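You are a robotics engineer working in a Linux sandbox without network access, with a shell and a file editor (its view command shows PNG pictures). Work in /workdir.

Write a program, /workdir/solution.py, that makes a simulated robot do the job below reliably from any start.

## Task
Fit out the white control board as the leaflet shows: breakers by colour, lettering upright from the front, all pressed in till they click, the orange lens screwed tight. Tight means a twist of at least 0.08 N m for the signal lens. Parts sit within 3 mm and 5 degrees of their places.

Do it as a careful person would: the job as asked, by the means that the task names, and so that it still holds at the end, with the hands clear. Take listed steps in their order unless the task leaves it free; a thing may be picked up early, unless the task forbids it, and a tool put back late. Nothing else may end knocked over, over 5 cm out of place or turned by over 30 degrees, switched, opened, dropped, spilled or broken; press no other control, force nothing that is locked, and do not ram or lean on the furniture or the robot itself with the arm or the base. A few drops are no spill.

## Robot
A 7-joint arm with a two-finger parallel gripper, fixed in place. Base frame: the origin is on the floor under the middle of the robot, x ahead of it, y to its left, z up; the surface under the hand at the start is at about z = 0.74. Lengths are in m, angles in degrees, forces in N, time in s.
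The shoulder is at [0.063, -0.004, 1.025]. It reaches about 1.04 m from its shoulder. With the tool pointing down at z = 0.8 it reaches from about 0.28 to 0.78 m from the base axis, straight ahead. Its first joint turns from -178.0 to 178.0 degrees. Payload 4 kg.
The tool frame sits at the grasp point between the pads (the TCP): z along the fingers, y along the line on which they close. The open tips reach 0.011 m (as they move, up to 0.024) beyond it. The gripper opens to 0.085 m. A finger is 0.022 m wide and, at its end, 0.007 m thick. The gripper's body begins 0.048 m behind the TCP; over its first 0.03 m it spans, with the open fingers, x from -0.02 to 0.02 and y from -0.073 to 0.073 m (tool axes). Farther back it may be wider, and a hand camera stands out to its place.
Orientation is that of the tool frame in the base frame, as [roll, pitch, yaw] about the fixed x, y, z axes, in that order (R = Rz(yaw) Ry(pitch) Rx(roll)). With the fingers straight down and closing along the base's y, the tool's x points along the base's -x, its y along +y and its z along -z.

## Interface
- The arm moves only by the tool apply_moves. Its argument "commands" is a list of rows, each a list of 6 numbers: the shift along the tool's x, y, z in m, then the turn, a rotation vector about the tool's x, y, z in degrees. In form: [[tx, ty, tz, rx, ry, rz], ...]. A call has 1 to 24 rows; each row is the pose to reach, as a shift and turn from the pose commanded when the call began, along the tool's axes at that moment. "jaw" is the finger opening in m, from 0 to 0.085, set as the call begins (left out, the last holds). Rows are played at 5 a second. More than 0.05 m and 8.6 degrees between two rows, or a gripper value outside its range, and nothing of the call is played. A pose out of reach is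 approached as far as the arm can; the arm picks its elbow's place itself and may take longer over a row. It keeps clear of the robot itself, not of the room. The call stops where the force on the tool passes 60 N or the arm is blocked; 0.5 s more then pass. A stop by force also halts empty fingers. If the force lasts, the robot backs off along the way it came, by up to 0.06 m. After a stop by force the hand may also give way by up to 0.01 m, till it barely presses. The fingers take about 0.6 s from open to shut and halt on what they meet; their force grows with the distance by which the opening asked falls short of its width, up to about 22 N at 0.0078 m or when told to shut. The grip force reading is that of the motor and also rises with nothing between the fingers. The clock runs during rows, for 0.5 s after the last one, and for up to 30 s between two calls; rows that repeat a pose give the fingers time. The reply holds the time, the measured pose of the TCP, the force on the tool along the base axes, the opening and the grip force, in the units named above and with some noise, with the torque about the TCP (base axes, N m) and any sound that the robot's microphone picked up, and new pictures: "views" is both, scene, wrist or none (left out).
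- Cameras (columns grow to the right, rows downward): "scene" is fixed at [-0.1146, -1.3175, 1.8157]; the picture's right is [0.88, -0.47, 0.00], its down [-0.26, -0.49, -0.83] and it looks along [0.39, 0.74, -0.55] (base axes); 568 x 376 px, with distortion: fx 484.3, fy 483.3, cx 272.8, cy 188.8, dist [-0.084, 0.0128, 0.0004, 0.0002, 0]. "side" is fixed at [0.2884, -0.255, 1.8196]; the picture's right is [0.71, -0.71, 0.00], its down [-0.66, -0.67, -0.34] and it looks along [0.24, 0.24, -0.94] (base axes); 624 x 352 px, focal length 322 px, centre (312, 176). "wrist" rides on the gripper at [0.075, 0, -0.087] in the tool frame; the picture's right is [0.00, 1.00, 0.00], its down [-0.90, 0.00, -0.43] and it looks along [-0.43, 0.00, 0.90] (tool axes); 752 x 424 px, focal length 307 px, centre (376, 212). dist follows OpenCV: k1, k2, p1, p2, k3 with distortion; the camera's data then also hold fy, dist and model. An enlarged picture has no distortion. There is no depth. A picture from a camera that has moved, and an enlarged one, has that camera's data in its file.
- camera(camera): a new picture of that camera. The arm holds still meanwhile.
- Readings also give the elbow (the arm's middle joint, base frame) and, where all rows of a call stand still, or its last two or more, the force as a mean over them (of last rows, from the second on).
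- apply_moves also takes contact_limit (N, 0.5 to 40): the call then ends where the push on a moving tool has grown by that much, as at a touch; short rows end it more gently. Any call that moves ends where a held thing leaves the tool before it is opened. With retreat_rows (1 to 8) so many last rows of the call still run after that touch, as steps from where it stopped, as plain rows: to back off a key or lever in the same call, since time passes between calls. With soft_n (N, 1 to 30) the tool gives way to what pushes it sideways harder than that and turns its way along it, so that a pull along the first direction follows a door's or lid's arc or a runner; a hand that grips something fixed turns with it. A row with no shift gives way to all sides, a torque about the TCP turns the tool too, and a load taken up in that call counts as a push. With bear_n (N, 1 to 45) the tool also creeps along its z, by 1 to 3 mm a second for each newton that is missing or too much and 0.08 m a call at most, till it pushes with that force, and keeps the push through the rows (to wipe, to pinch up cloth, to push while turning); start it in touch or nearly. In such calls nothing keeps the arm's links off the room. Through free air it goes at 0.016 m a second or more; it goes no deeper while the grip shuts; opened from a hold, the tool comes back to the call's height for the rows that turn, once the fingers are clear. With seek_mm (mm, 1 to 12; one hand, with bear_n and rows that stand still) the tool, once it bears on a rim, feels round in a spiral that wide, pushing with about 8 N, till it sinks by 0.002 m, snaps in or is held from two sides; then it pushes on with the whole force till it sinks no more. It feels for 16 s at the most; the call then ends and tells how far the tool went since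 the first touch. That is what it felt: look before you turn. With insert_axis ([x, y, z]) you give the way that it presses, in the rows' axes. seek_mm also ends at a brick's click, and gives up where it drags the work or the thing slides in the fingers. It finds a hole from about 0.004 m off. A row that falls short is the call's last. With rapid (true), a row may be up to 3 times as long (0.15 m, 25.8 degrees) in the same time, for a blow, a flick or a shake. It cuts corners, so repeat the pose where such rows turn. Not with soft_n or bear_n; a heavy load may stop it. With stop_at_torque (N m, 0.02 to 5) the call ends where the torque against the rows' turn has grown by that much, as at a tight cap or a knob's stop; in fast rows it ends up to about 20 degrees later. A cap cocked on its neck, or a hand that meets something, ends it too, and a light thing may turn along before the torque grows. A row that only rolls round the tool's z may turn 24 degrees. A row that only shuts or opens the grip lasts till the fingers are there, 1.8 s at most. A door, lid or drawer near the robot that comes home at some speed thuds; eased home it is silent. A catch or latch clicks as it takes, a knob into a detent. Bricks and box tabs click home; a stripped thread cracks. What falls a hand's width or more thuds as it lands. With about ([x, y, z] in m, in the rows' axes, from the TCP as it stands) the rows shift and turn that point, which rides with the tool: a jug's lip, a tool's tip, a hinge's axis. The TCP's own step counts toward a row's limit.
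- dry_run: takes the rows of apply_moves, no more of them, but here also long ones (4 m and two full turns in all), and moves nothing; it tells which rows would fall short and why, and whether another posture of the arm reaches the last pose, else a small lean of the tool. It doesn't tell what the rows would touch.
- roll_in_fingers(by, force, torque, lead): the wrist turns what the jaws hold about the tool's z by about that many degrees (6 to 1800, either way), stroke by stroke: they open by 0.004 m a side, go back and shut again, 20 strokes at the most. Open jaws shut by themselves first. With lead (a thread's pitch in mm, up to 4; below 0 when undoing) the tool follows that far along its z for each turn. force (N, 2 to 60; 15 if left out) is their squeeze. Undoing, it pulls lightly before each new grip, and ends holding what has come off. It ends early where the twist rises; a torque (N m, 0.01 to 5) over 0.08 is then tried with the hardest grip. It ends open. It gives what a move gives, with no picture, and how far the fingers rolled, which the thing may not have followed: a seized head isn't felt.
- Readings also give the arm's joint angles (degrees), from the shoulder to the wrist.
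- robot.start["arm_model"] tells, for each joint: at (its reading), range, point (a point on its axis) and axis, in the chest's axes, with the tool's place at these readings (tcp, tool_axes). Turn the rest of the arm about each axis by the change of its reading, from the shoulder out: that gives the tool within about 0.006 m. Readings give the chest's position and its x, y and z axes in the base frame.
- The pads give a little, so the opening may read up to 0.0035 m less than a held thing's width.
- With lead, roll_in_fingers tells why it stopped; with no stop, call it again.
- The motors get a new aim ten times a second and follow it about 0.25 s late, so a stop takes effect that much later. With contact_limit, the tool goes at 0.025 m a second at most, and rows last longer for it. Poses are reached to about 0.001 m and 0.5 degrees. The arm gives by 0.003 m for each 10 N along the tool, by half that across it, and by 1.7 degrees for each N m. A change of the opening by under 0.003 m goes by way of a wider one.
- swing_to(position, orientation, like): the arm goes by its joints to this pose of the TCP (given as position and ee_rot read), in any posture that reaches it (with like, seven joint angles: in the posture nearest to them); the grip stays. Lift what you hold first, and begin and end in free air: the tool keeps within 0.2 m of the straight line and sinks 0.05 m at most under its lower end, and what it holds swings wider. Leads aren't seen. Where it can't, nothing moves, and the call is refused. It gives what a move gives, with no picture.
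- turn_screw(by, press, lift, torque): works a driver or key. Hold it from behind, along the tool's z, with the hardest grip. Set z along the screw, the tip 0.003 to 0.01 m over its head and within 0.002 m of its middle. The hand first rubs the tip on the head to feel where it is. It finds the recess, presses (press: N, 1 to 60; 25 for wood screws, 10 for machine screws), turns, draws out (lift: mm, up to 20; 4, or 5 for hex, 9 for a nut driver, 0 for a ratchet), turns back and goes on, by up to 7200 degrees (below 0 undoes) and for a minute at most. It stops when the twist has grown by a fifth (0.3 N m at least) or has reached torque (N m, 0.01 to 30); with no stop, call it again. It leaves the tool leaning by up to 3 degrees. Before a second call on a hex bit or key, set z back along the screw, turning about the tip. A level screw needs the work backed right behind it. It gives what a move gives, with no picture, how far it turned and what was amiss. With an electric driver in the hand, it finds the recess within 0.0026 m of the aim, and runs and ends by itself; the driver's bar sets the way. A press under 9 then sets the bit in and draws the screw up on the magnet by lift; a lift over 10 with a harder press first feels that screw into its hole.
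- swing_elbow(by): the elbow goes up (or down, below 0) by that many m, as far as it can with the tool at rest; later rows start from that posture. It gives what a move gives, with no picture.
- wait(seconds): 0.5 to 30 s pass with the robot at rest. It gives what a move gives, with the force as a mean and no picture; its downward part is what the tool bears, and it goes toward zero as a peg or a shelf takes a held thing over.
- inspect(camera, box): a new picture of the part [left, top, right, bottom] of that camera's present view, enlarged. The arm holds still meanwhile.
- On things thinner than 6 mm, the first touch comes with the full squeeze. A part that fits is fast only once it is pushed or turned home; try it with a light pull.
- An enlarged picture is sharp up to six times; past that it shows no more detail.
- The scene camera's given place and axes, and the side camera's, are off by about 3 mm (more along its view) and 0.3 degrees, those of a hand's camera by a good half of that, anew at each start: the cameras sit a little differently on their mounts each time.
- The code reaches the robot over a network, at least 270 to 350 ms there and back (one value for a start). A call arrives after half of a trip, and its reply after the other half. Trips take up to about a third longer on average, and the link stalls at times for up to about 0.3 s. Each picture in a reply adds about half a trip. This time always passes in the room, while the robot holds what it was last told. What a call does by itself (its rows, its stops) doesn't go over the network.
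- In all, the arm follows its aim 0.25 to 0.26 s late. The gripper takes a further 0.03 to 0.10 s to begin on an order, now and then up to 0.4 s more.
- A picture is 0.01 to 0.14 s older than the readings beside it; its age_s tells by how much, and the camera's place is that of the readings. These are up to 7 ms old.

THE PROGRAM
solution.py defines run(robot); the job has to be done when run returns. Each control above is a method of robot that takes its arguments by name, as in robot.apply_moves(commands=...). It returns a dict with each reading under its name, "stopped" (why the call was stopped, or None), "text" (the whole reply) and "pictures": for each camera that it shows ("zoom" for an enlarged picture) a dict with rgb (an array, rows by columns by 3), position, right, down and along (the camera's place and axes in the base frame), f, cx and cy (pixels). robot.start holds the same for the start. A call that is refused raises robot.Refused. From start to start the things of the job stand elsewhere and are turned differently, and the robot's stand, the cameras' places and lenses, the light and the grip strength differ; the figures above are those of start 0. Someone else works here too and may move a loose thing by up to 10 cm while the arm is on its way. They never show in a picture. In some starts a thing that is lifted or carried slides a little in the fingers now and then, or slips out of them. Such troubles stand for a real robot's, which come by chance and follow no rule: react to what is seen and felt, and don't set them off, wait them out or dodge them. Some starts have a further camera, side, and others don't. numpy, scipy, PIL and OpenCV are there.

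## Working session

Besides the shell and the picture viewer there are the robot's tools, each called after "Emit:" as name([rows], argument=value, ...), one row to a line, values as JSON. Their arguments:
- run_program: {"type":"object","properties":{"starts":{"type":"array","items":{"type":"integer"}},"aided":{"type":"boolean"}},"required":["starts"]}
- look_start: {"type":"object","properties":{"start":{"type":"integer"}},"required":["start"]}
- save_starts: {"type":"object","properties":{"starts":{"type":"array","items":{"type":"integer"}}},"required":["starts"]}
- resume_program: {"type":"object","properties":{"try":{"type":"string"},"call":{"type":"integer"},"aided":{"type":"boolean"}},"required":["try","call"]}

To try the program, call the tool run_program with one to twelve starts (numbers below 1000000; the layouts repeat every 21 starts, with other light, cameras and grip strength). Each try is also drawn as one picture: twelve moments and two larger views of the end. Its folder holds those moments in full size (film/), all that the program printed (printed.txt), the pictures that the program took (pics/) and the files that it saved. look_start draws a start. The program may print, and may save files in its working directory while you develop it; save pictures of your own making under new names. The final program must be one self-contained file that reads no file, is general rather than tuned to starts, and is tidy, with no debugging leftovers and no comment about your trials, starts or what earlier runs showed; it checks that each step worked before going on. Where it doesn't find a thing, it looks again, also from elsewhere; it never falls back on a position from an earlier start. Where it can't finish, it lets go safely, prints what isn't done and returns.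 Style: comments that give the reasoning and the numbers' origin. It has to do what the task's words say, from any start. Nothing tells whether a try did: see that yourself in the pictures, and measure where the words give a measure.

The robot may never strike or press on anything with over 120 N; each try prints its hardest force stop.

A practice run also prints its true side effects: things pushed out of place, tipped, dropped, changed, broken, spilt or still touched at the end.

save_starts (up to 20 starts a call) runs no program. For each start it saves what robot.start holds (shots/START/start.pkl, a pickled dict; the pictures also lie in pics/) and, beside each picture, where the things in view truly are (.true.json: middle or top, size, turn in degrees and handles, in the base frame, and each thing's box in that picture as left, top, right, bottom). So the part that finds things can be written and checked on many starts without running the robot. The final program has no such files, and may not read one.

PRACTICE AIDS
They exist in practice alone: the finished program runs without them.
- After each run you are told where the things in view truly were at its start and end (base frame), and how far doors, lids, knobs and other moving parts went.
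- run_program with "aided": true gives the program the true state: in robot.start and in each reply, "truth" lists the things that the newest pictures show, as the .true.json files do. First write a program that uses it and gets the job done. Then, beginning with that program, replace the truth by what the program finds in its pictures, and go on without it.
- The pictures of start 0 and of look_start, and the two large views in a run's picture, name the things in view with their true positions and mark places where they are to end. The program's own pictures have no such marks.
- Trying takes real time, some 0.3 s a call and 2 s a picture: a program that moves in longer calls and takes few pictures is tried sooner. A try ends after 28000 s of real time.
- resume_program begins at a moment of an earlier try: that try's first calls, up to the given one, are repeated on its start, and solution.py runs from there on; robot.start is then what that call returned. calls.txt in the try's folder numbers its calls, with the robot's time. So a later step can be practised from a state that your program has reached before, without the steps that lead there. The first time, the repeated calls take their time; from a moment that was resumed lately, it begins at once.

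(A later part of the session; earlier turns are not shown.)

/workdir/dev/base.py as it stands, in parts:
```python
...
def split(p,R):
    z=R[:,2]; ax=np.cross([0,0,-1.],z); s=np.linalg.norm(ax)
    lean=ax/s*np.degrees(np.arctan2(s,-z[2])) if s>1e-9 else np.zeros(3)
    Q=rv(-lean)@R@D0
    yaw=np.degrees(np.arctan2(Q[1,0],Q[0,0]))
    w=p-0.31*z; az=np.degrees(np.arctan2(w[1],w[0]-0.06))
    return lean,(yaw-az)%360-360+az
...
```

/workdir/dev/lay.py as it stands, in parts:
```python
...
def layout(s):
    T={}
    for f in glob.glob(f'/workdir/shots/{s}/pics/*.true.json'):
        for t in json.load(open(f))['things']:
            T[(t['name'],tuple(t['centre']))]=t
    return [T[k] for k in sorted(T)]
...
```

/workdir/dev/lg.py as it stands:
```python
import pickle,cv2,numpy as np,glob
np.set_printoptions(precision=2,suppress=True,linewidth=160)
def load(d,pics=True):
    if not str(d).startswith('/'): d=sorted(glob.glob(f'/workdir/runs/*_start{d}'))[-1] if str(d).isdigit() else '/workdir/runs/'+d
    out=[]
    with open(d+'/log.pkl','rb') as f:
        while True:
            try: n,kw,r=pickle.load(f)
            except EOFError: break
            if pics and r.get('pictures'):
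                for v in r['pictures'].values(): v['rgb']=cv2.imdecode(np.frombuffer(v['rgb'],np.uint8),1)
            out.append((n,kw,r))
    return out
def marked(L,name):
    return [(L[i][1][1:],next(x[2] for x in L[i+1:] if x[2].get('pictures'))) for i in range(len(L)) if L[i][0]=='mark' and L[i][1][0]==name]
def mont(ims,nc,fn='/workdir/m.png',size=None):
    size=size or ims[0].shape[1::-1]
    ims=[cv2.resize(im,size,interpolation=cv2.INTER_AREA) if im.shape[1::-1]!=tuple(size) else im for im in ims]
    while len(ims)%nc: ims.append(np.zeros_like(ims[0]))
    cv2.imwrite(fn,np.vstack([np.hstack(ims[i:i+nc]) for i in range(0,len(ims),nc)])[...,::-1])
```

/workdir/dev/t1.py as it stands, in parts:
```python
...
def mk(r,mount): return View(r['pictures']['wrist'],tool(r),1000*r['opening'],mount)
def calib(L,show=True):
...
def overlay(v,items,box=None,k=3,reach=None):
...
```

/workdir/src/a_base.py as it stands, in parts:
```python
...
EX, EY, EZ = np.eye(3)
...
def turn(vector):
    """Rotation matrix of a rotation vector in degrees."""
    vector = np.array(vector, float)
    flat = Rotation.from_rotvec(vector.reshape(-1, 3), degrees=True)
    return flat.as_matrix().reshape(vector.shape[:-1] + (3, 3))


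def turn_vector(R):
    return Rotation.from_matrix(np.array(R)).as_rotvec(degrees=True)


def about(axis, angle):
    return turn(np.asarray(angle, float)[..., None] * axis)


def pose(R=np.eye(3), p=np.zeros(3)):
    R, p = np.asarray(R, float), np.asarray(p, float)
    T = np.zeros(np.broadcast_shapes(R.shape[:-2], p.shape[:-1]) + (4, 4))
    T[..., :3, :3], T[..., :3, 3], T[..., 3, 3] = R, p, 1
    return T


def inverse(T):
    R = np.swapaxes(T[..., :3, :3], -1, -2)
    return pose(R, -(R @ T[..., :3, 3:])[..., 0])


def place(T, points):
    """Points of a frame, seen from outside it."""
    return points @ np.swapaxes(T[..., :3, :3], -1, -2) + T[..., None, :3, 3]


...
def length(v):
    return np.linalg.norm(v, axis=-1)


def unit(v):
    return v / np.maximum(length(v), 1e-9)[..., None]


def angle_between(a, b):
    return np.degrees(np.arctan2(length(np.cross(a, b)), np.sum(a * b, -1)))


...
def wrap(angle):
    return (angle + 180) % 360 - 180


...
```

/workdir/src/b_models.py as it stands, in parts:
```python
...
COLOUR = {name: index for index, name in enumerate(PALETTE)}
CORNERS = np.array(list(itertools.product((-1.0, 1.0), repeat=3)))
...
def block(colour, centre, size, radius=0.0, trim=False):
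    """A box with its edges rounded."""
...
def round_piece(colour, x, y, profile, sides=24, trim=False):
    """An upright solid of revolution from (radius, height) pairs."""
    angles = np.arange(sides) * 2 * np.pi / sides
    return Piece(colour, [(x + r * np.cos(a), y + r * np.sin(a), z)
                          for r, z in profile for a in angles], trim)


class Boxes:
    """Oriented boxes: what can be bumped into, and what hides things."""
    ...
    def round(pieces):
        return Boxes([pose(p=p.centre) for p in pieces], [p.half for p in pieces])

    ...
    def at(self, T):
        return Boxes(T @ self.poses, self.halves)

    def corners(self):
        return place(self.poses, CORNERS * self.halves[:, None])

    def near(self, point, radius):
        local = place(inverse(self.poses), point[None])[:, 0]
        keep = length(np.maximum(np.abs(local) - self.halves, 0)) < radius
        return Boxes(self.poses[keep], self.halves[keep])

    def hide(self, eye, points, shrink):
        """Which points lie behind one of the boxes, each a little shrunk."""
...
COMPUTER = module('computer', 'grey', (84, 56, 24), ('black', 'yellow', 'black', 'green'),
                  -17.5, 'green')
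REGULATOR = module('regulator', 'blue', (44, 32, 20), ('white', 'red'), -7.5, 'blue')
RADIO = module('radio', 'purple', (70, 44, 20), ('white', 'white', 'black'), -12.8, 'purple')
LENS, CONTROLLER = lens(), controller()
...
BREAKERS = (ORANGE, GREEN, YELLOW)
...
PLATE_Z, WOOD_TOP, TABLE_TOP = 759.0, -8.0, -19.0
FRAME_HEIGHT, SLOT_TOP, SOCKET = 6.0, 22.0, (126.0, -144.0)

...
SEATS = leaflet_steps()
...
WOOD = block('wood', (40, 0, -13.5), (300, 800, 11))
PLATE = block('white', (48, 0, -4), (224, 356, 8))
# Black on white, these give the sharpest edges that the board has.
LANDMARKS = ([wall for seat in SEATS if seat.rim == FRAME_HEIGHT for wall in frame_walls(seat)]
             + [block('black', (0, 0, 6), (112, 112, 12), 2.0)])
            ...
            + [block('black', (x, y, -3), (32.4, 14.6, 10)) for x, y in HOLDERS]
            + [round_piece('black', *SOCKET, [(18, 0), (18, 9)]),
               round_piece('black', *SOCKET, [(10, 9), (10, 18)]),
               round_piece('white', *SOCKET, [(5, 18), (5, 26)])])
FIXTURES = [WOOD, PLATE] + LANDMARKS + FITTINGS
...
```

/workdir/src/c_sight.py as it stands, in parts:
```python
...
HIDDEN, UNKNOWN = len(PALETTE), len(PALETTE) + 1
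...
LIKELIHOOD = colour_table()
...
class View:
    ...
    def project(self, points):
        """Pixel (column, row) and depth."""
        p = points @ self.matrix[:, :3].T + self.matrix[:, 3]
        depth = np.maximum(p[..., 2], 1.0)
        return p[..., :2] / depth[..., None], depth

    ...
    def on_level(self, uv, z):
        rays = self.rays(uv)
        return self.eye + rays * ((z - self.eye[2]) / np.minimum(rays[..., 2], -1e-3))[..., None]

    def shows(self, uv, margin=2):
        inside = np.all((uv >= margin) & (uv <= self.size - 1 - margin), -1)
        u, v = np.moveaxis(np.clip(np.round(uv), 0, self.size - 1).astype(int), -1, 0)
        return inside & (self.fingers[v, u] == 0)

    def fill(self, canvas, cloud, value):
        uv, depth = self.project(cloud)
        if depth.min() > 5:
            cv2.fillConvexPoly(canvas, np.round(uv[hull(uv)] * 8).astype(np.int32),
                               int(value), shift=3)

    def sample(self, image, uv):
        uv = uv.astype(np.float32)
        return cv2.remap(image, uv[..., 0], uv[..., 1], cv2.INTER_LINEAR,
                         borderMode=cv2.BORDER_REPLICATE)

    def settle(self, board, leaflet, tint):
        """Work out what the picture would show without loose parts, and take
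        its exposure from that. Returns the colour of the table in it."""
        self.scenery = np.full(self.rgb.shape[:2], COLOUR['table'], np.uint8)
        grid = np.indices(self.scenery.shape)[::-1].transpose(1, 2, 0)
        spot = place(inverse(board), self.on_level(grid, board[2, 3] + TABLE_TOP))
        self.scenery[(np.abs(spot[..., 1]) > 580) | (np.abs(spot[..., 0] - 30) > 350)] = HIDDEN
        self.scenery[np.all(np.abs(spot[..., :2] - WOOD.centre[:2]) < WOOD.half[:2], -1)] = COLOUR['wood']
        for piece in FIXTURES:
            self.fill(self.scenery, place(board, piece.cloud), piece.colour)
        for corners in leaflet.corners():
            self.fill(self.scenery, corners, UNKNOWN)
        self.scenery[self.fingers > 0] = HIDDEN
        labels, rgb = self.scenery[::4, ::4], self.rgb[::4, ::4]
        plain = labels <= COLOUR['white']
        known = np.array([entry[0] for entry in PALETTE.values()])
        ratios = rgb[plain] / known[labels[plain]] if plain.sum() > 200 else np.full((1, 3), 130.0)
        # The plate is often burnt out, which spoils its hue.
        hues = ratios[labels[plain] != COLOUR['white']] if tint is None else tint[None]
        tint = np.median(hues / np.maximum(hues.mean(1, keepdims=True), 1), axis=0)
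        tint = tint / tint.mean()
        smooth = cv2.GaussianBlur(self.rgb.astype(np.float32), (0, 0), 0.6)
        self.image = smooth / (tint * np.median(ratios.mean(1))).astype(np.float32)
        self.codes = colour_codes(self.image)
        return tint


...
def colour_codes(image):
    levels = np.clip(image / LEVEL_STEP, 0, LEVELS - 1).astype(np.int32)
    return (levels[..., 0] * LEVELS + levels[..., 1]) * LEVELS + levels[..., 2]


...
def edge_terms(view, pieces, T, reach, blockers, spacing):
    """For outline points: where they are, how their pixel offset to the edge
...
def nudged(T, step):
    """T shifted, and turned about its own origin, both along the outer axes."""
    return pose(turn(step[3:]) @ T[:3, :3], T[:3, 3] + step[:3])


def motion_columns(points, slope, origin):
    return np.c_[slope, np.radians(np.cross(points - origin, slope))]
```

```bash
cd /workdir; python3 - <<'E'
s=open('src/b_models.py').read()
s=s.replace("(126.0, -144.0)","(126.0, -143.0)").replace("block('white', (48, 0, -4), (224, 356, 8))","block('white', (46, 0, -4), (228, 360, 8))")
s=s.replace("[(18, 0), (18, 9)]","[(18, 0), (18, 11)]").replace("[(10, 9), (10, 18)]","[(10, 11), (10, 19)]").replace("[(5, 18), (5, 26)]","[(5, 19), (5, 26)]")
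open('src/b_models.py','w').write(s)
s=open('src/c_sight.py').read()
s=s.replace("(np.abs(spot[..., 0] - 30) > 350)","(np.abs(spot[..., 0] - 15) > 380)")
open('src/c_sight.py','w').write(s)
E
cat >> src/d_board.py <<'E'


def find_leaflet(views, board):
    """The leaflet as boxes. The card is 420 mm wide and leans back by 31 degrees
    from a line 215 mm behind the power block; how far to the side it stands is
    read from the steps in brightness at its two edges."""
    card = pose(about(EY, 31), (215, 0, TABLE_TOP))
    shifts, heights = np.arange(-90, 91, 2.0), np.arange(10, 170, 8.0)
    steps = np.zeros(len(shifts))
    for view, side in itertools.product(views, (-1, 1)):
        bright = []
        for half_width in (206, 214):
            points = np.stack(np.broadcast_arrays(0, shifts[:, None] + side * half_width, heights), -1)
            uv = view.project(place(board @ card, points))[0]
            bright.append(np.where(view.shows(uv), view.sample(view.image, uv).mean(-1), np.nan))
        steps += np.clip(np.nan_to_num(bright[0] - bright[1]), -0.3, 0.3).sum(1)
    middle = shifts[steps.argmax()]
    return Boxes([card @ pose(p=(2, middle, 165)), pose(p=(315, middle, TABLE_TOP))],
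                 [(8, 215, 165), (95, 215, 6)]).at(board)
E
cat > src/e_parts.py <<'E'


# --------------------------------------------------------- the loose parts

# The 24 ways to lay a box on one of its faces with its edges along the axes.
BOX_TURNS = np.round(Rotation.create_group('O').as_matrix())


def evidence(model, poses, scenes):
    """For each pose: how much better the pictures are explained with the part
    there than without it, and how well its colours fit (0 to 1).
    A scene is a view with the surfaces that it would show without the part."""
    poses = poses.astype(np.float32)
    spots = np.c_[model.spots, np.ones(len(model.spots), np.float32)].T
    gain, fitting, seen = np.zeros((3, len(poses)))
    for view, labels in scenes:
        p = ((view.matrix.astype(np.float32) @ poses).reshape(-1, 4) @ spots).reshape(len(poses), 3, -1)
        depth = np.maximum(p[:, 2], 1)
        u, v = (p[:, 0] / depth + 0.5).astype(np.int32), (p[:, 1] / depth + 0.5).astype(np.int32)
        inside = (u > 0) & (u < view.size[0]) & (v > 0) & (v < view.size[1])
        index = np.where(inside, v * view.size[0] + u, 0)
        eye = place(inverse(poses), view.eye[None])[:, 0].astype(np.float32)
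        facing = (eye @ model.normals.T - np.sum(model.spots * model.normals, 1)) / length(eye)[:, None]
        label, code = labels.ravel()[index], view.codes.ravel()[index]
        weight = np.maximum(facing, 0) * model.weights * (inside & (label != HIDDEN))
        fit = LIKELIHOOD[model.spot_colours, code]
        better = fit - LIKELIHOOD[label, code]
        # The black fittings may well stand in front of the part.
        better = np.where(label == COLOUR['black'], np.maximum(better, -1), better)
        gain += np.sum(weight * better, 1)
        fitting += np.sum(weight * (fit > -3), 1)
        seen += weight.sum(1)
    return gain, fitting / np.maximum(seen, 1)


def climb(poses, score, rng, shift, tip, free=np.ones(6)):
    """Random search from many poses at once. Each keeps its own best variant,
    steps shrink, and the worse half drops out every few rounds."""
    values = score(poses)
    for count, scale in ((24, 1.0), (12, 0.6), (6, 0.35), (3, 0.18)):
        order = np.argsort(-values)[:count]
        poses, values = poses[order], values[order]
        for _ in range(4):
            steps = rng.normal(size=(len(poses), 300 // count, 6)) * scale * free
            steps *= rng.random(steps.shape) < 0.6
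            tried = poses[:, None] @ pose(turn(steps[..., 3:] * tip), steps[..., :3] * shift)
            marks = score(tried.reshape(-1, 4, 4)).reshape(len(poses), -1)
            rows, best = np.arange(len(poses)), marks.argmax(1)
            gains = marks[rows, best] > values
            poses[gains], values[gains] = tried[rows, best][gains], marks[rows, best][gains]
    return poses[np.argsort(-values)]


def refine(model, T, views, blockers, reaches, prior=None, firmness=None):
    """Fit a pose to the edges in the views, within the given reaches (mm).
    firmness is the 6 x 6 information about the prior pose.
    Returns the pose and the share of outline points that lie on an edge."""
    prior = T if prior is None else prior
    if firmness is None:
        firmness = np.diag(1 / np.array([5.0, 5, 5, 8, 8, 8]) ** 2)
    pieces = [piece for piece in model.pieces if piece.half[0] > 1.5]  # fins look alike
    agreeing = np.zeros(0)
    for reach in reaches:
        away = np.r_[T[:3, 3] - prior[:3, 3], turn_vector(T[:3, :3] @ prior[:3, :3].T)]
        normal, pull, agreeing = firmness.copy(), -firmness @ away, np.zeros(0)
        for view in views:
            points, slope, offset, weight, agrees = edge_terms(view, pieces, T, reach, blockers, 2)
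            J = motion_columns(points, slope, T[:3, 3])
            normal += 0.2 * (J.T * weight) @ J
            pull += 0.2 * (J.T * weight) @ offset
            agreeing = np.r_[agreeing, agrees]
        T = nudged(T, np.linalg.solve(normal, pull))
    return T, (np.mean(agreeing > 0.3) if len(agreeing) > 12 else 0.0)


class Part:
    def __init__(self, model, T, views):
        self.model, self.pose, self.views = model, T, views
        self.seat = None

    def boxes(self):
        return self.model.boxes.at(self.pose)

    @property
    def centre(self):
        return self.pose[:3, 3]


class World:
    """What is known of the bench: the board, the leaflet and the parts."""

    def __init__(self, board, leaflet):
        self.board, self.leaflet, self.parts = board, leaflet, []
        table = Boxes(pose(p=(0, 0, TABLE_TOP - 50)), (900, 900, 50))
        self.fixed = (table + Boxes.round(FIXTURES)).at(board) + leaflet
        self.rng = np.random.default_rng(0)

    def obstacles(self, *but):
        return sum((part.boxes() for part in self.parts if part not in but), self.fixed)

    def floor(self, points):
        """Height of the flat surface under each point."""
        local = place(inverse(self.board), points)
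        level = np.full(points.shape[:-1], TABLE_TOP)
        for piece in (WOOD, PLATE, LANDMARKS[-1]):
            over = np.all(np.abs(local[..., :2] - piece.centre[:2]) < piece.half[:2], -1)
            level[over] = piece.centre[2] + piece.half[2]
        return level + self.board[2, 3]

    def headroom(self, model, poses):
        """How far a part in each pose is above resting on something flat."""
        feet = model.cloud[::3] if model.is_round else np.vstack(model.boxes.corners())
        points = place(poses, feet)
        return (points[..., 2] - self.floor(points)).min(-1)

    def scenes(self, views, but=None):
        """The views, each with the pixels of the known parts marked as hidden."""
        scenes = [(view, view.scenery.copy()) for view in views]
        for part in self.parts:
            if part is not but:
                grown = place(part.pose, CORNERS * (part.model.half + 1) if not part.model.is_round
                              else part.model.cloud * 1.1)
                for view, labels in scenes:
                    view.fill(labels, grown, HIDDEN)
                    view.fill(labels, place(part.pose, part.model.pieces[-1].cloud), HIDDEN)
        return scenes

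    @staticmethod
    def best_views(views, point, count):
        """The nearest views that show a point."""
        showing = [view for view in views if view.shows(view.project(point)[0], 6)]
        return sorted(showing, key=lambda view: view.project(point)[1] / view.f)[:count]

    def blobs(self, colour, views):
        """Patches of a colour that nothing known explains: (view, pixel, point)."""
        found = []
        for view, labels in self.scenes(views):
            fit = LIKELIHOOD[colour][view.codes]
            mask = (fit > -2.5) & (fit > LIKELIHOOD[labels, view.codes] + 1.5) & (labels < HIDDEN)
            _, _, stats, middles = cv2.connectedComponentsWithStats(mask.astype(np.uint8))
            for area, uv in zip(stats[1:, cv2.CC_STAT_AREA], middles[1:]):
                point = view.on_level(uv, self.board[2, 3] + 10)
                scale = view.project(point)[1] / view.f
                # Half a dot of a controller is the least that is worth a try.
                least = 12 if colour == COLOUR['red'] else 60
                if area >= 4 and area * scale ** 2 > least:
                    found.append((area / scale, view, uv, point))
        return [entry[1:] for entry in sorted(found, key=lambda entry: -entry[0])]

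    def guesses(self, model, colour, view, uv, count=2500):
        """Resting poses in which some spot of that colour falls on the pixel."""
        rng = self.rng
        upright = rng.random(count) < (0.3 if model in BREAKERS else 0.7)
        laid = np.where(upright[:, None, None], np.eye(3), BOX_TURNS[rng.integers(24, size=count)])
        tips = rng.normal(size=(count, 3)) * [1, 1, 0] * rng.choice([0, 8, 25], (count, 1))
        R = turn(tips) @ about(EZ, rng.uniform(0, 360, count)) @ laid
        spots = model.spots[model.spot_colours == colour]
        arm = (R @ spots[rng.integers(len(spots), size=count), :, None])[..., 0]
        z = np.full(count, self.board[2, 3] + 10)
        for _ in range(2):
            poses = pose(R, view.on_level(uv, z) - arm)
            z = z - self.headroom(model, poses)
        return pose(R, view.on_level(uv, z) - arm)

    def scorer(self, model, scenes):
        area = model.weights.sum() / 4 * len(scenes)

        def score(poses):
            gap = self.headroom(model, poses)
            # Nothing sinks into the bench, and little rests above it.
            doubt = 0.1 * np.maximum(-gap - 2, 0) + 0.02 * np.maximum(gap - 2, 0)
            return evidence(model, poses, scenes)[0] / area - doubt
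        return score

    def fit(self, model, poses, views, but=None):
        """The best fit that can be reached from some rough poses:
        (merit, part), or None if it doesn't look like such a part."""
        scenes = self.scenes(views, but)
        score = self.scorer(model, scenes)
        rough = climb(poses, score, self.rng, 4.0, 12.0)[0]
        blockers = self.obstacles(but).near(rough[:3, 3], 90)
        # A box has nearly the same outline when turned over, so try those too.
        flips = rough @ pose(BOX_TURNS)
        if len(model.twins) > 1:
            _, once = np.unique(np.c_[np.abs(BOX_TURNS[:, :, 0]) * (not model.is_round),
                                      BOX_TURNS[:, :, 2]], axis=0, return_index=True)
            flips = flips[once]
        results = []
        for flip in flips[np.argsort(-score(flips))[:4 if model in BREAKERS else 2]]:
            T, share = refine(model, flip, views, blockers, (5, 4, 3, 2, 1.5, 1, 1))
            results.append((score(T[None])[0] + 2 * share, share, T))
        merit, share, T = max(results, key=lambda result: result[0])
        colours = evidence(model, T[None], scenes)[1][0]
        self.last = (merit, share, colours)
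        return (merit, Part(model, T, views)) if share > 0.4 and colours > 0.5 else None

    def missing(self, model):
        return (sum(seat.model is model for seat in SEATS)
                - sum(part.model is model for part in self.parts))

    def search(self, model, views, colour=None):
        """Add parts of this kind that the views show and that aren't known yet."""
        colour = model.key if colour is None else colour
        while self.missing(model):
            tried, fits = [], []
            for view, uv, point in self.blobs(colour, views):
                claimed = any(length(point - part.centre) < length(model.half) for _, part in fits)
                if claimed or any(length(point - other) < 15 for other in tried) or len(tried) > 11:
                    continue
                tried.append(point)
                result = self.fit(model, self.guesses(model, colour, view, uv),
                                  self.best_views(views, point, 3) or [view])
                fits += [result] if result else []
            taken = []
            for _, part in sorted(fits, key=lambda result: -result[0]):
                apart = all(length(part.centre - other.centre) > 2.5 * model.half.min() for other in taken)
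                if apart and self.missing(model):
                    taken.append(part)
                    self.parts.append(part)
            if not taken:
                return


# Big parts first, since their ports and the lens share the breakers' colours.
KINDS = (COMPUTER, RADIO, REGULATOR, LENS, CONTROLLER) + BREAKERS
E
sed -i 's/\[a-d\]_/[a-h]_/' dev/t1.py; cat >> dev/t1.py <<'E'
from lay import layout
def short(n): return n.split()[0][0].upper() if 'breaker' in n else n.split()[-1][:3]
def errs(part,TR):
    m=part.model; mid=place(part.pose,np.array([[0,0,-4. if m in BREAKERS else 0]]))[0]
    c=[t for t in TR if short(t['name'])==short(m.name)]
    if not c: return None,np.ones(3)*99,99,99
    t=min(c,key=lambda t:length(mid-np.array(t['centre'])*1e3))
    R=part.pose[:3,:3]; tilt=angle_between(R[:,2],EZ); x=R[:,1] if m in BREAKERS else R[:,0]
    dy=wrap(np.degrees(np.arctan2(x[1],x[0]))-t['yaw']); 
    if len(m.twins)>1: dy=wrap(2*dy)/2
    if m.is_round or t['tilt']>40: dy=0
    return t,mid-np.array(t['centre'])*1e3,dy,tilt-t['tilt']
def world_of(s,L=None):
    L=L or load(s); V,board,mount,tint=calib(L,False); leaf=find_leaflet(V,board)
    for v in V: v.settle(board,leaf,tint)
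    return World(board,leaf),V,mount,tint,L
E
cat > dev/t6.py <<'E'
from t1 import *
for s in map(int,sys.argv[1:]):
    W,V,mount,tint,L=world_of(s); TR=layout(s%21); t0=time.time(); log=[]
    f0=W.fit
    def fit(model,*a,**k):
        r=f0(model,*a,**k); log.append((short(model.name),W.last,r and r[1])); return r
    W.fit=fit
    for m in KINDS: W.search(m,V)
    print(s,'found',len(W.parts),'leaf %.0f'%(W.leaflet.poses[0,1,3]-W.board[1,3]),'t %.1f'%(time.time()-t0),'fits',len(log),'missing',[m.name for m in KINDS if W.missing(m)])
    for n,q,p in log:
        if p in W.parts:
            t,e,dy,dt=errs(p,TR)
            if length(e)>2 or abs(dy)>3 or abs(dt)>4 or q[1]<.55 or q[2]<.6: print('   ',n,np.array(q),e,'%.0f %.0f'%(dy,dt),t['tilt'],len(p.views))
        elif q[1]>.35 and q[2]>.4: print('    rej',n,np.array(q),p and errs(p,TR)[1])
E
cd dev; OMP_NUM_THREADS=1 python3 t6.py 21 22 27
```

```text
21 found 14 leaf 0 t 8.7 fits 29 missing ['signal lens', 'speed controller']
    com [3.99 0.48 0.85] [-1.19  1.29  0.06] -0 2 0 2
    con [3.72 0.64 0.68] [-0.2   0.13 -3.66] 0 3 0 3
    con [2.2  0.66 0.67] [ 0.4  -0.2  -4.83] -0 2 0 2
    con [3.98 0.71 0.65] [ 0.19  0.45 -2.61] -1 1 0 2
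    rej O [3.11 0.36 0.8 ] None
    O [3.11 0.54 0.76] [ 0.27  0.86 -0.27] -0 1 0 3
    G [2.36 0.51 0.63] [ 0.39 -1.48 -0.24] -1 7 0 3
    G [1.96 0.41 0.55] [-0.71  2.44 -0.09] 1 9 0 3
    Y [3.51 0.7  0.89] [ 0.64 -0.56 -0.17] 2 5 0 3
    Y [2.87 0.63 0.79] [ 0.21  1.67 -0.23] -1 5 0 3
22 found 15 leaf -0 t 8.9 fits 28 missing ['speed controller']
    com [4.56 0.43 0.85] [ 1.26 -0.12 -0.49] -0 1 0 3
    rej len [4.03 0.4  0.92] None
    con [1.22 0.48 0.74] [ 0.36 -0.4  -4.73] -0 0 16 3
    con [1.37 0.63 0.75] [ 0.17 -0.05 -3.88] -1 2 0 3
    rej con [1.19 0.37 0.67] None
    con [1.07 0.52 0.68] [ 0.72 -0.57 -4.72] -0 -1 11 2
    rej con [1.15 0.36 0.72] None
    rej con [1.19 0.36 0.68] None
    O [3.92 0.67 0.85] [-0.51 -0.6  -0.54] -1 5 0 3
    O [4.7  0.58 0.86] [ 0.78 -1.13  2.26] 0 -3 90 3
    G [2.75 0.62 0.64] [-0.41 -2.08  0.02] -2 7 0 3
    G [2.38 0.49 0.6 ] [-0.41  0.58 -0.13] 2 1 0 3
    Y [3.61 0.76 0.89] [-0.16 -0.64  0.69] -0 4 0 3
27 found 16 leaf 16 t 7.7 fits 27 missing []
    com [4.77 0.59 0.88] [ 0.25  2.14 -2.17] 1 2 0 2
    rej reg [4.52 0.78 0.81] [ 0.69  0.01 -0.78]
    len [3.16 0.42 0.87] [-0.24 -0.5   2.64] 0 27 0 3
    con [1.77 0.74 0.76] [-0.15 -1.13 -5.78] 0 2 0 2
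    con [2.17 0.76 0.78] [ 0.17  0.14 -4.27] -0 1 0 2
    con [2.2  0.69 0.75] [ 0.23  0.11 -4.35] 0 2 0 2
    con [1.65 0.44 0.73] [ 1.19  0.49 -4.78] -0 2 9 2
    O [4.1  0.77 0.82] [-0.2  -0.36 -1.26] -1 6 0 3
    rej O [0.88 0.42 0.67] [127.52 -38.88   0.16]
    G [2.85 0.53 0.68] [ 0.   -1.93  0.13] -1 8 0 3
    G [3.9  0.52 0.83] [-0.28 -0.72 -1.9 ] 0 25 53 2
    Y [3.63 0.66 0.84] [-0.25  0.32  8.  ] 1 177 0 3
```

```bash
cd /workdir; cat >> dev/t1.py <<'E'
def model_of(t): return next(m for m in KINDS if short(m.name)==short(t['name']))
def truth_pose(t):
    m=model_of(t); c=np.array(t['centre'])*1e3
    if m in BREAKERS: return pose(about(EZ,t['yaw']+90),c+[0,0,4])
    return pose(about(EZ,t['yaw']),[c[0],c[1],t['foot_top_z'][0]*1e3-m.foot])
def closeviews(L,W,mount,tint):
    out=[]
    for (t,),r in marked(L,'close'):
        v=mk(r,mount); v.settle(W.board,W.leaflet,tint); out.append((t,v))
    return out
def crop(v,P,items,mm=55,px=330):
    uv,d=v.project(P); h=mm*v.f/d; box=np.round([uv[0]-h,uv[1]-h,uv[0]+h,uv[1]+h])
    return cv2.resize(overlay(v,items,box,px/(2*h)*1.0),(px,px))
E
cat > dev/t7.py <<'E'
from t1 import *
ims=[]
for s in (32,30):
    W,V,mount,tint,L=world_of(s)
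    for t,v in closeviews(L,W,mount,tint):
        if t['tilt']==0:
            m=model_of(t); T=truth_pose(t); ims.append(crop(v,T[:3,3],[(m.pieces,T)],length(m.half)+3,380))
        if 'lens' in t['name']: ims.append(crop(V[0],T[:3,3],[(m.pieces,T)],length(m.half)+3,380)); ims.append(crop(V[3],T[:3,3],[(m.pieces,T)],length(m.half)+3,380))
mont(ims[:15],5)
E
cd dev; python3 t7.py
```

```text
Traceback (most recent call last):
  File "/workdir/dev/t7.py", line 7, in <module>
    m=model_of(t); T=truth_pose(t); ims.append(crop(v,T[:3,3],[(m.pieces,T)],length(m.half)+3,380))
                                               ~~~~^^^^^^^^^^^^^^^^^^^^^^^^^^^^^^^^^^^^^^^^^^^^^^^
  File "/workdir/dev/t1.py", line 54, in crop
    return cv2.resize(overlay(v,items,box,px/(2*h)*1.0),(px,px))
                      ~~~~~~~^^^^^^^^^^^^^^^^^^^^^^^^^^
  File "/workdir/dev/t1.py", line 19, in overlay
    box=box or (0,0,*v.size)
        ^^^^^^^^^^^^^^^^^^^^
ValueError: The truth value of an array with more than one element is ambiguous. Use a.any() or a.all()
```

View /workdir/m.png

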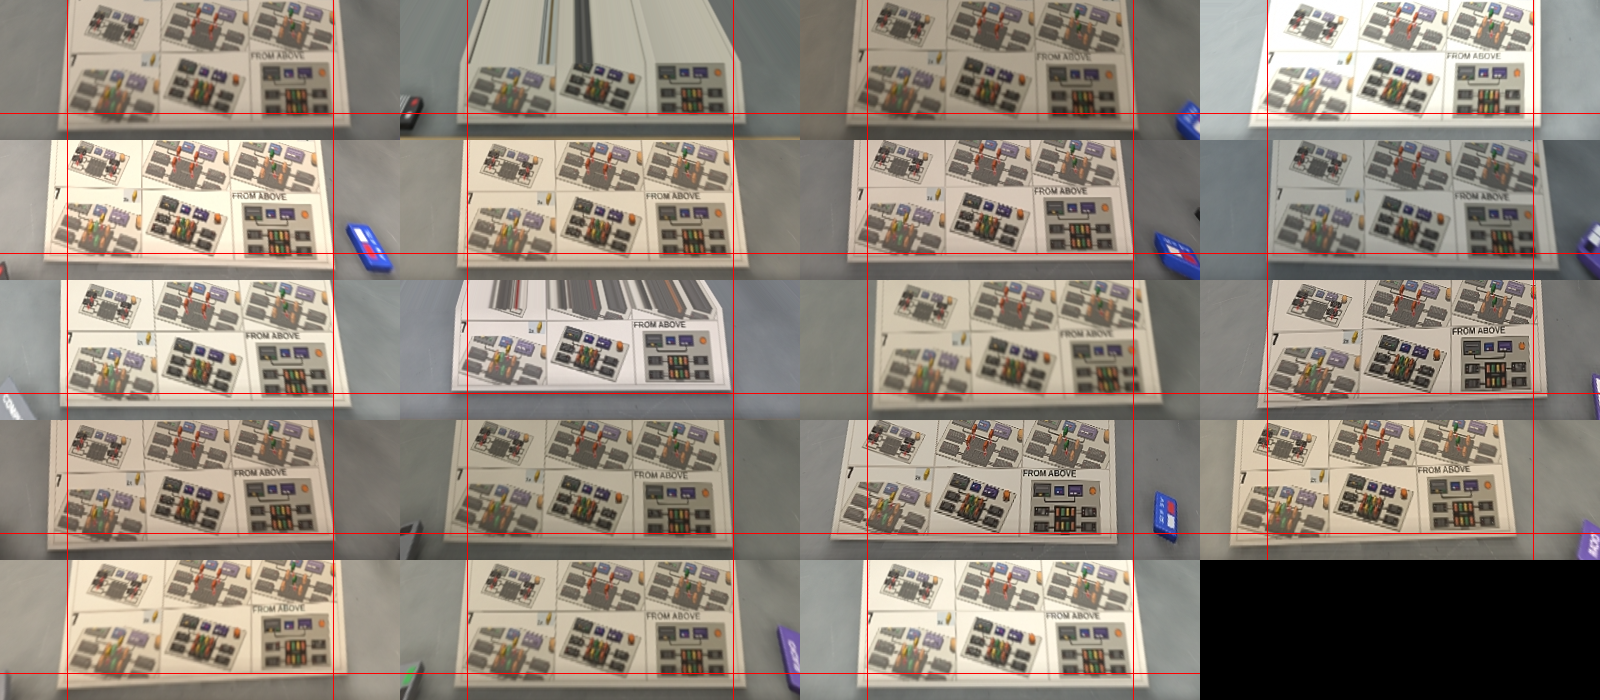

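```bash
cd /workdir/dev; sed -i 's/box=box or (0,0,\*v.size)/box=(0,0,*v.size) if box is None else box/' t1.py; python3 t7.py && echo ok
```

```text
ok
```

View /workdir/m.png

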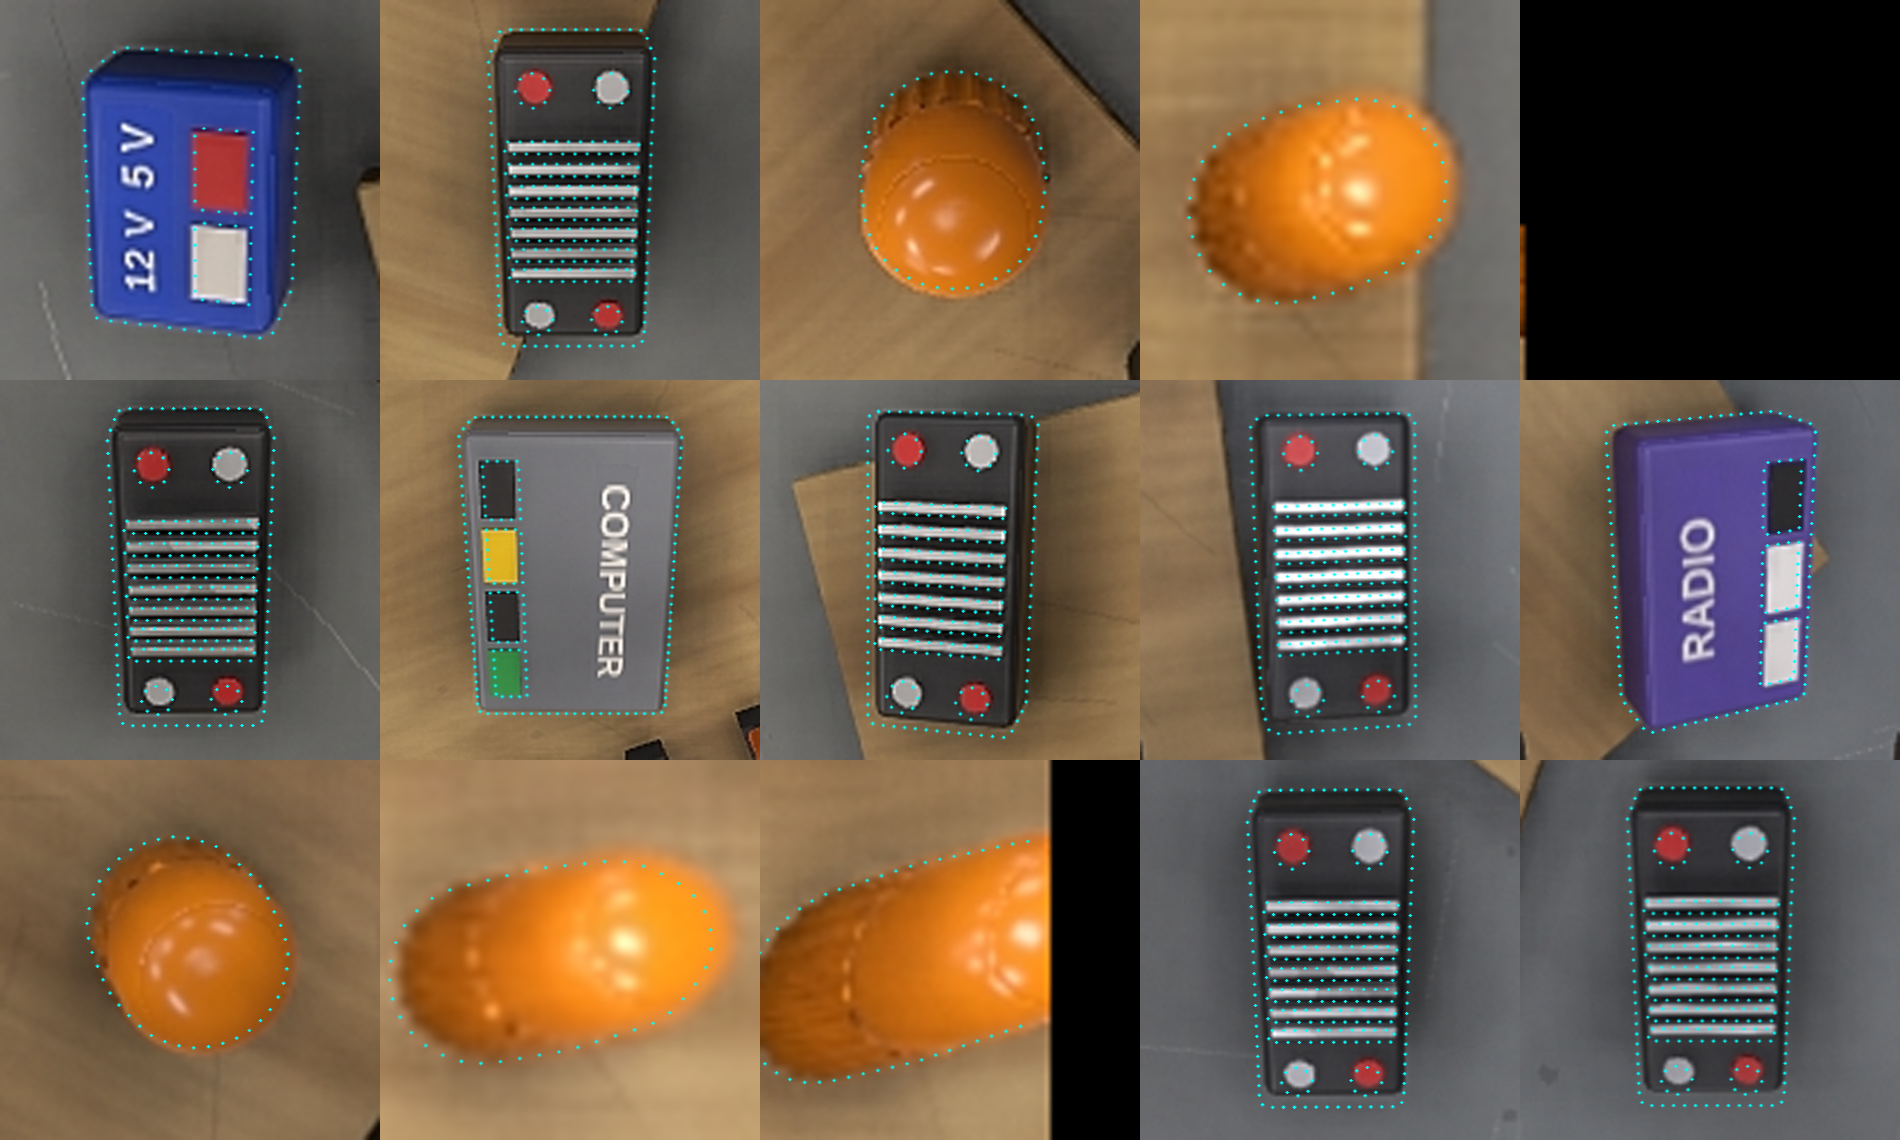

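```bash
cd /workdir/dev; cat > t8.py <<'E'
from t1 import *
import pickle,os
D=[]
for s in (25,27,29,30,32,33,36,39,26,21,22,24,28,31):
    W,V,mount,tint,L=world_of(s); TR=layout(s%21); CV=[v for t,v in closeviews(L,W,mount,tint)]
    flat=[t for t in TR if t['tilt']==0]; W.parts=[Part(model_of(t),truth_pose(t),[]) for t in flat]
    for p in W.parts: D.append((s,p.model,p.pose,W.best_views(V+CV,p.centre,4),W.obstacles(p).near(p.centre,90),W.scenes,p))
# palette
from collections import defaultdict
C=defaultdict(list)
for s,m,T,views,bl,sc,p in D:
    for v,lab in sc(views[:3],p):
        P=place(T,m.spots); N=m.normals@T[:3,:3].T; uv=v.project(P)[0]; ok=v.shows(uv)&(np.sum(N*unit(v.eye-P),1)>.3)&~bl.hide(v.eye,P,.5)
        if m is CONTROLLER: ok&=(np.abs(m.spots[:,0])>18)|(m.spots[:,2]<0)|(m.spot_colours==2)
        for c in set(m.spot_colours[ok]):
            k=ok&(m.spot_colours==c); C[(list(PALETTE)[c],short(m.name))].append(v.sample(v.image,uv[k][None])[0])
    v=views[0]
    for c in (0,1,2,3):
        x=v.image[::9,::9][v.scenery[::9,::9]==c]; C[(list(PALETTE)[c],'bg')].append(x)
for k in sorted(C):
    x=np.vstack(C[k]); h=np.c_[x[:,0]-x[:,1],x[:,1]-x[:,2]]/(x.sum(1)+.15)[:,None]; c=np.array(PALETTE[k[0]][0]); med=np.median(x/x.mean(1)[:,None],0)*c.mean()
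    print(k,len(x),'now',c,'med',med,'hue sd',(np.diff(np.percentile(h,[10,90],axis=0),axis=0)[0]/2.56*100),'bright',np.percentile(x.mean(1)/c.mean(),[3,10,50,90,97]),'fit %.2f'%np.mean(LIKELIHOOD[COLOUR[k[0]],colour_codes(x)]>-3))
def modb(m):
    def b(L,Wd,H,r,span,ratio,py,pd,ph):
        n=len(m.pieces)-1; pit=span/n
        return [block(list(PALETTE)[m.pieces[0].colour],(0,0,H/2+m.foot),(L,Wd,H),r)]+[block(list(PALETTE)[p.colour],((i-(n-1)/2)*pit,py,H+m.foot+ph/2),(pit-ratio,pd,ph),trim=True) for i,p in enumerate(m.pieces[1:])]
    return b,[*(2*m.half),2,2*m.half[0]-12,2.7,m.pieces[1].centre[1],9,.8]
def conb(L,Wd,H,r,dx,dy,dr,dh): return [block('black',(0,0,H/2-12),(L,Wd,H),r)]+[round_piece('red' if x*y>0 else 'white',x,y,[(dr,H-12),(dr,H-12+dh)],12,True) for x in (-dx,dx) for y in (-dy,dy)]
def brk(c): return lambda Wd,Th,top,r: [block(c,(0,0,(top-13)/2),(Wd,Th,top+13),r)]
def lenb(r0,r1,r2,r3,r4,r5,top): return [round_piece('orange',0,0,[(r0,-18.5),(r1,-6.5),(r2,4),(r3,9),(r4,13),(r5,16.5),(1,top)],25)]
for m,(b,x) in [(m,modb(m)) for m in (COMPUTER,RADIO,REGULATOR)]+[(CONTROLLER,(conb,[70,34,20,2,27,8,3.5,1])),(LENS,(lenb,[16,16,15.5,14.5,12,8,18.5]))]+[(m,(brk(m.name.split()[0]),[30,10,13,2])) for m in BREAKERS]:
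    x=np.array(x,float); I=[[T.copy(),views[:3],bl] for s,mm,T,views,bl,_,_ in D if mm is m][:30]
    for it,reach in enumerate((3,2,1.5,1)):
        pc=b(*x); pert=[b(*(x+.1*e)) for e in np.eye(len(x))]; N=np.eye(len(x)+1)*.5; g=np.zeros(len(x)+1); ag=[]; st=[]
        for i in I:
            Js=[];os_=[];ws=[]
            for v in i[1]:
                P,sl,off,w,a=edge_terms(v,pc,i[0],reach,i[2],2)
                if not len(P): continue
                loc=place(inverse(i[0]),P); n=sl@i[0][:3,:3]
                k=np.argmin([length(np.maximum(np.abs(loc-p.centre)-p.half,0))-1e-3*p.trim for p in pc],0)
                h=lambda pcs: np.array([(n@p.cloud.T).max(1) for p in pcs])[k,np.arange(len(k))]
                h0=h(pc); Js.append(np.c_[motion_columns(P,sl,i[0][:3,3])[:,[0,1,5]],np.array([(h(q)-h0)/.1 for q in pert]).T,np.ones(len(k))*.01]); os_.append(off); ws.append(w); ag+=list(a>.3)
            J=np.vstack(Js);o=np.concatenate(os_);w=np.concatenate(ws); A=(J.T*w)@J; c=(J.T*w)@o; A[:3,:3]+=np.eye(3)*5
            Ai=np.linalg.inv(A[:3,:3]); N+=A[3:,3:]-A[3:,:3]@Ai@A[:3,3:]; g+=c[3:]-A[3:,:3]@Ai@c[:3]; st.append((Ai,A[:3,3:],c[:3]))
        N[-1,-1]+=1e9; d=np.linalg.solve(N,g); x+=d[:-1]
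        for i,(Ai,Bm,c) in zip(I,st): e=Ai@(c-Bm@d); i[0]=nudged(i[0],np.r_[e[:2],0,0,0,e[2]])
    print(m.name,len(I),x,'share %.2f'%np.mean(ag))
E
OMP_NUM_THREADS=1 python3 t8.py
```

```text
('black', 'bg') 21371 now [0.45 0.44 0.44] med [0.46 0.44 0.43] hue sd [8.94 8.52] bright [0.32 0.51 1.16 2.24 2.89] fit 0.54
('black', 'com') 541 now [0.45 0.44 0.44] med [0.45 0.44 0.44] hue sd [0.39 0.55] bright [0.84 0.94 1.18 1.49 1.6 ] fit 1.00
('black', 'con') 5149 now [0.45 0.44 0.44] med [0.45 0.44 0.44] hue sd [2.69 2.8 ] bright [0.39 0.5  1.14 1.95 2.36] fit 0.80
('black', 'rad') 103 now [0.45 0.44 0.44] med [0.45 0.43 0.44] hue sd [0.43 2.28] bright [0.74 0.82 1.06 1.46 1.51] fit 0.95
('blue', 'reg') 1855 now [0.3 0.5 1.5] med [0.46 0.59 1.26] hue sd [2.83 8.34] bright [0.38 0.59 1.17 1.49 1.86] fit 0.76
('green', 'G') 3149 now [0.45 1.25 0.62] med [0.59 1.18 0.55] hue sd [8.43 5.1 ] bright [0.33 0.4  0.62 1.21 1.43] fit 0.72
('green', 'com') 280 now [0.45 1.25 0.62] med [0.55 1.11 0.66] hue sd [5.28 4.37] bright [0.95 1.   1.13 1.33 1.38] fit 0.69
('grey', 'com') 2784 now [1.02 1.03 1.12] med [1.04 1.04 1.09] hue sd [1.01 1.86] bright [0.38 0.49 0.97 1.12 1.23] fit 0.88
('metal', 'G') 12 now [1.   1.   1.02] med [1.15 1.21 0.69] hue sd [9.66 4.46] bright [0.21 0.21 0.29 0.47 0.48] fit 0.00
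('metal', 'Y') 14 now [1.   1.   1.02] med [1.53 1.12 0.35] hue sd [3.1  9.29] bright [0.21 0.24 0.31 0.67 0.71] fit 0.00
('orange', 'O') 6391 now [1.85 0.9  0.36] med [1.87 0.9  0.34] hue sd [5.97 3.66] bright [0.33 0.38 0.63 1.12 1.25] fit 0.91
('orange', 'len') 1834 now [1.85 0.9  0.36] med [1.82 1.03 0.27] hue sd [4.84 4.95] bright [0.53 0.68 1.   1.27 1.43] fit 0.87
('purple', 'rad') 1014 now [0.74 0.58 1.27] med [0.78 0.66 1.15] hue sd [1.06 5.55] bright [0.62 0.89 1.14 1.45 1.81] fit 0.81
('red', 'con') 975 now [1.45 0.36 0.38] med [1.11 0.53 0.54] hue sd [14.49  0.4 ] bright [0.65 0.73 1.07 1.36 1.45] fit 0.50
('red', 'reg') 158 now [1.45 0.36 0.38] med [1.28 0.43 0.47] hue sd [6.1  2.73] bright [1.01 1.07 1.26 1.4  1.68] fit 0.94
('table', 'bg') 253888 now [1. 1. 1.] med [1. 1. 1.] hue sd [0.25 0.29] bright [0.54 0.8  1.01 1.11 1.18] fit 0.94
('white', 'bg') 29916 now [1.7  1.67 1.61] med [1.69 1.66 1.63] hue sd [1.01 0.73] bright [0.35 0.7  1.   1.14 1.18] fit 0.92
('white', 'con') 7174 now [1.7  1.67 1.61] med [1.67 1.64 1.67] hue sd [0.48 0.53] bright [0.29 0.37 0.64 0.97 1.13] fit 0.61
('white', 'rad') 240 now [1.7  1.67 1.61] med [1.7  1.65 1.63] hue sd [0.94 1.01] bright [0.94 0.94 1.12 1.2  1.22] fit 1.00
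('white', 'reg') 147 now [1.7  1.67 1.61] med [1.7  1.65 1.64] hue sd [0.9  0.95] bright [0.97 0.98 1.08 1.19 1.22] fit 0.98
('wood', 'bg') 176249 now [1.36 1.13 0.8 ] med [1.37 1.13 0.79] hue sd [1.26 1.37] bright [0.49 0.72 0.99 1.12 1.21] fit 0.86
('yellow', 'Y') 3301 now [1.8  1.52 0.42] med [1.96 1.49 0.3 ] hue sd [5.21 6.45] bright [0.34 0.4  0.63 1.11 1.21] fit 0.87
('yellow', 'com') 270 now [1.8  1.52 0.42] med [1.68 1.48 0.58] hue sd [2.92 5.05] bright [0.89 0.95 1.06 1.13 1.17] fit 0.90
computer 12 [ 83.49  55.46  23.6    2.75  72.04   3.16 -18.95   8.79   1.22] share 0.56
radio 5 [ 69.67  43.76  19.92   2.92  58.17   2.89 -13.04   9.18   0.68] share 0.74
regulator 9 [43.66 31.53 19.75  2.92 32.05  3.08 -6.93  9.05  0.97] share 0.77
speed controller 30 [69.66 33.6  19.76  2.78 27.02  8.02  3.33  1.53] share 0.74
signal lens 14 [15.69 15.88 13.84 15.06 13.19  9.2  18.5 ] share 0.70
orange breaker 30 [29.19  9.64 12.65  1.33] share 0.75
green breaker 24 [28.73  9.4  12.77  1.14] share 0.55
yellow breaker 25 [29.3   9.57 12.75  1.39] share 0.74
```

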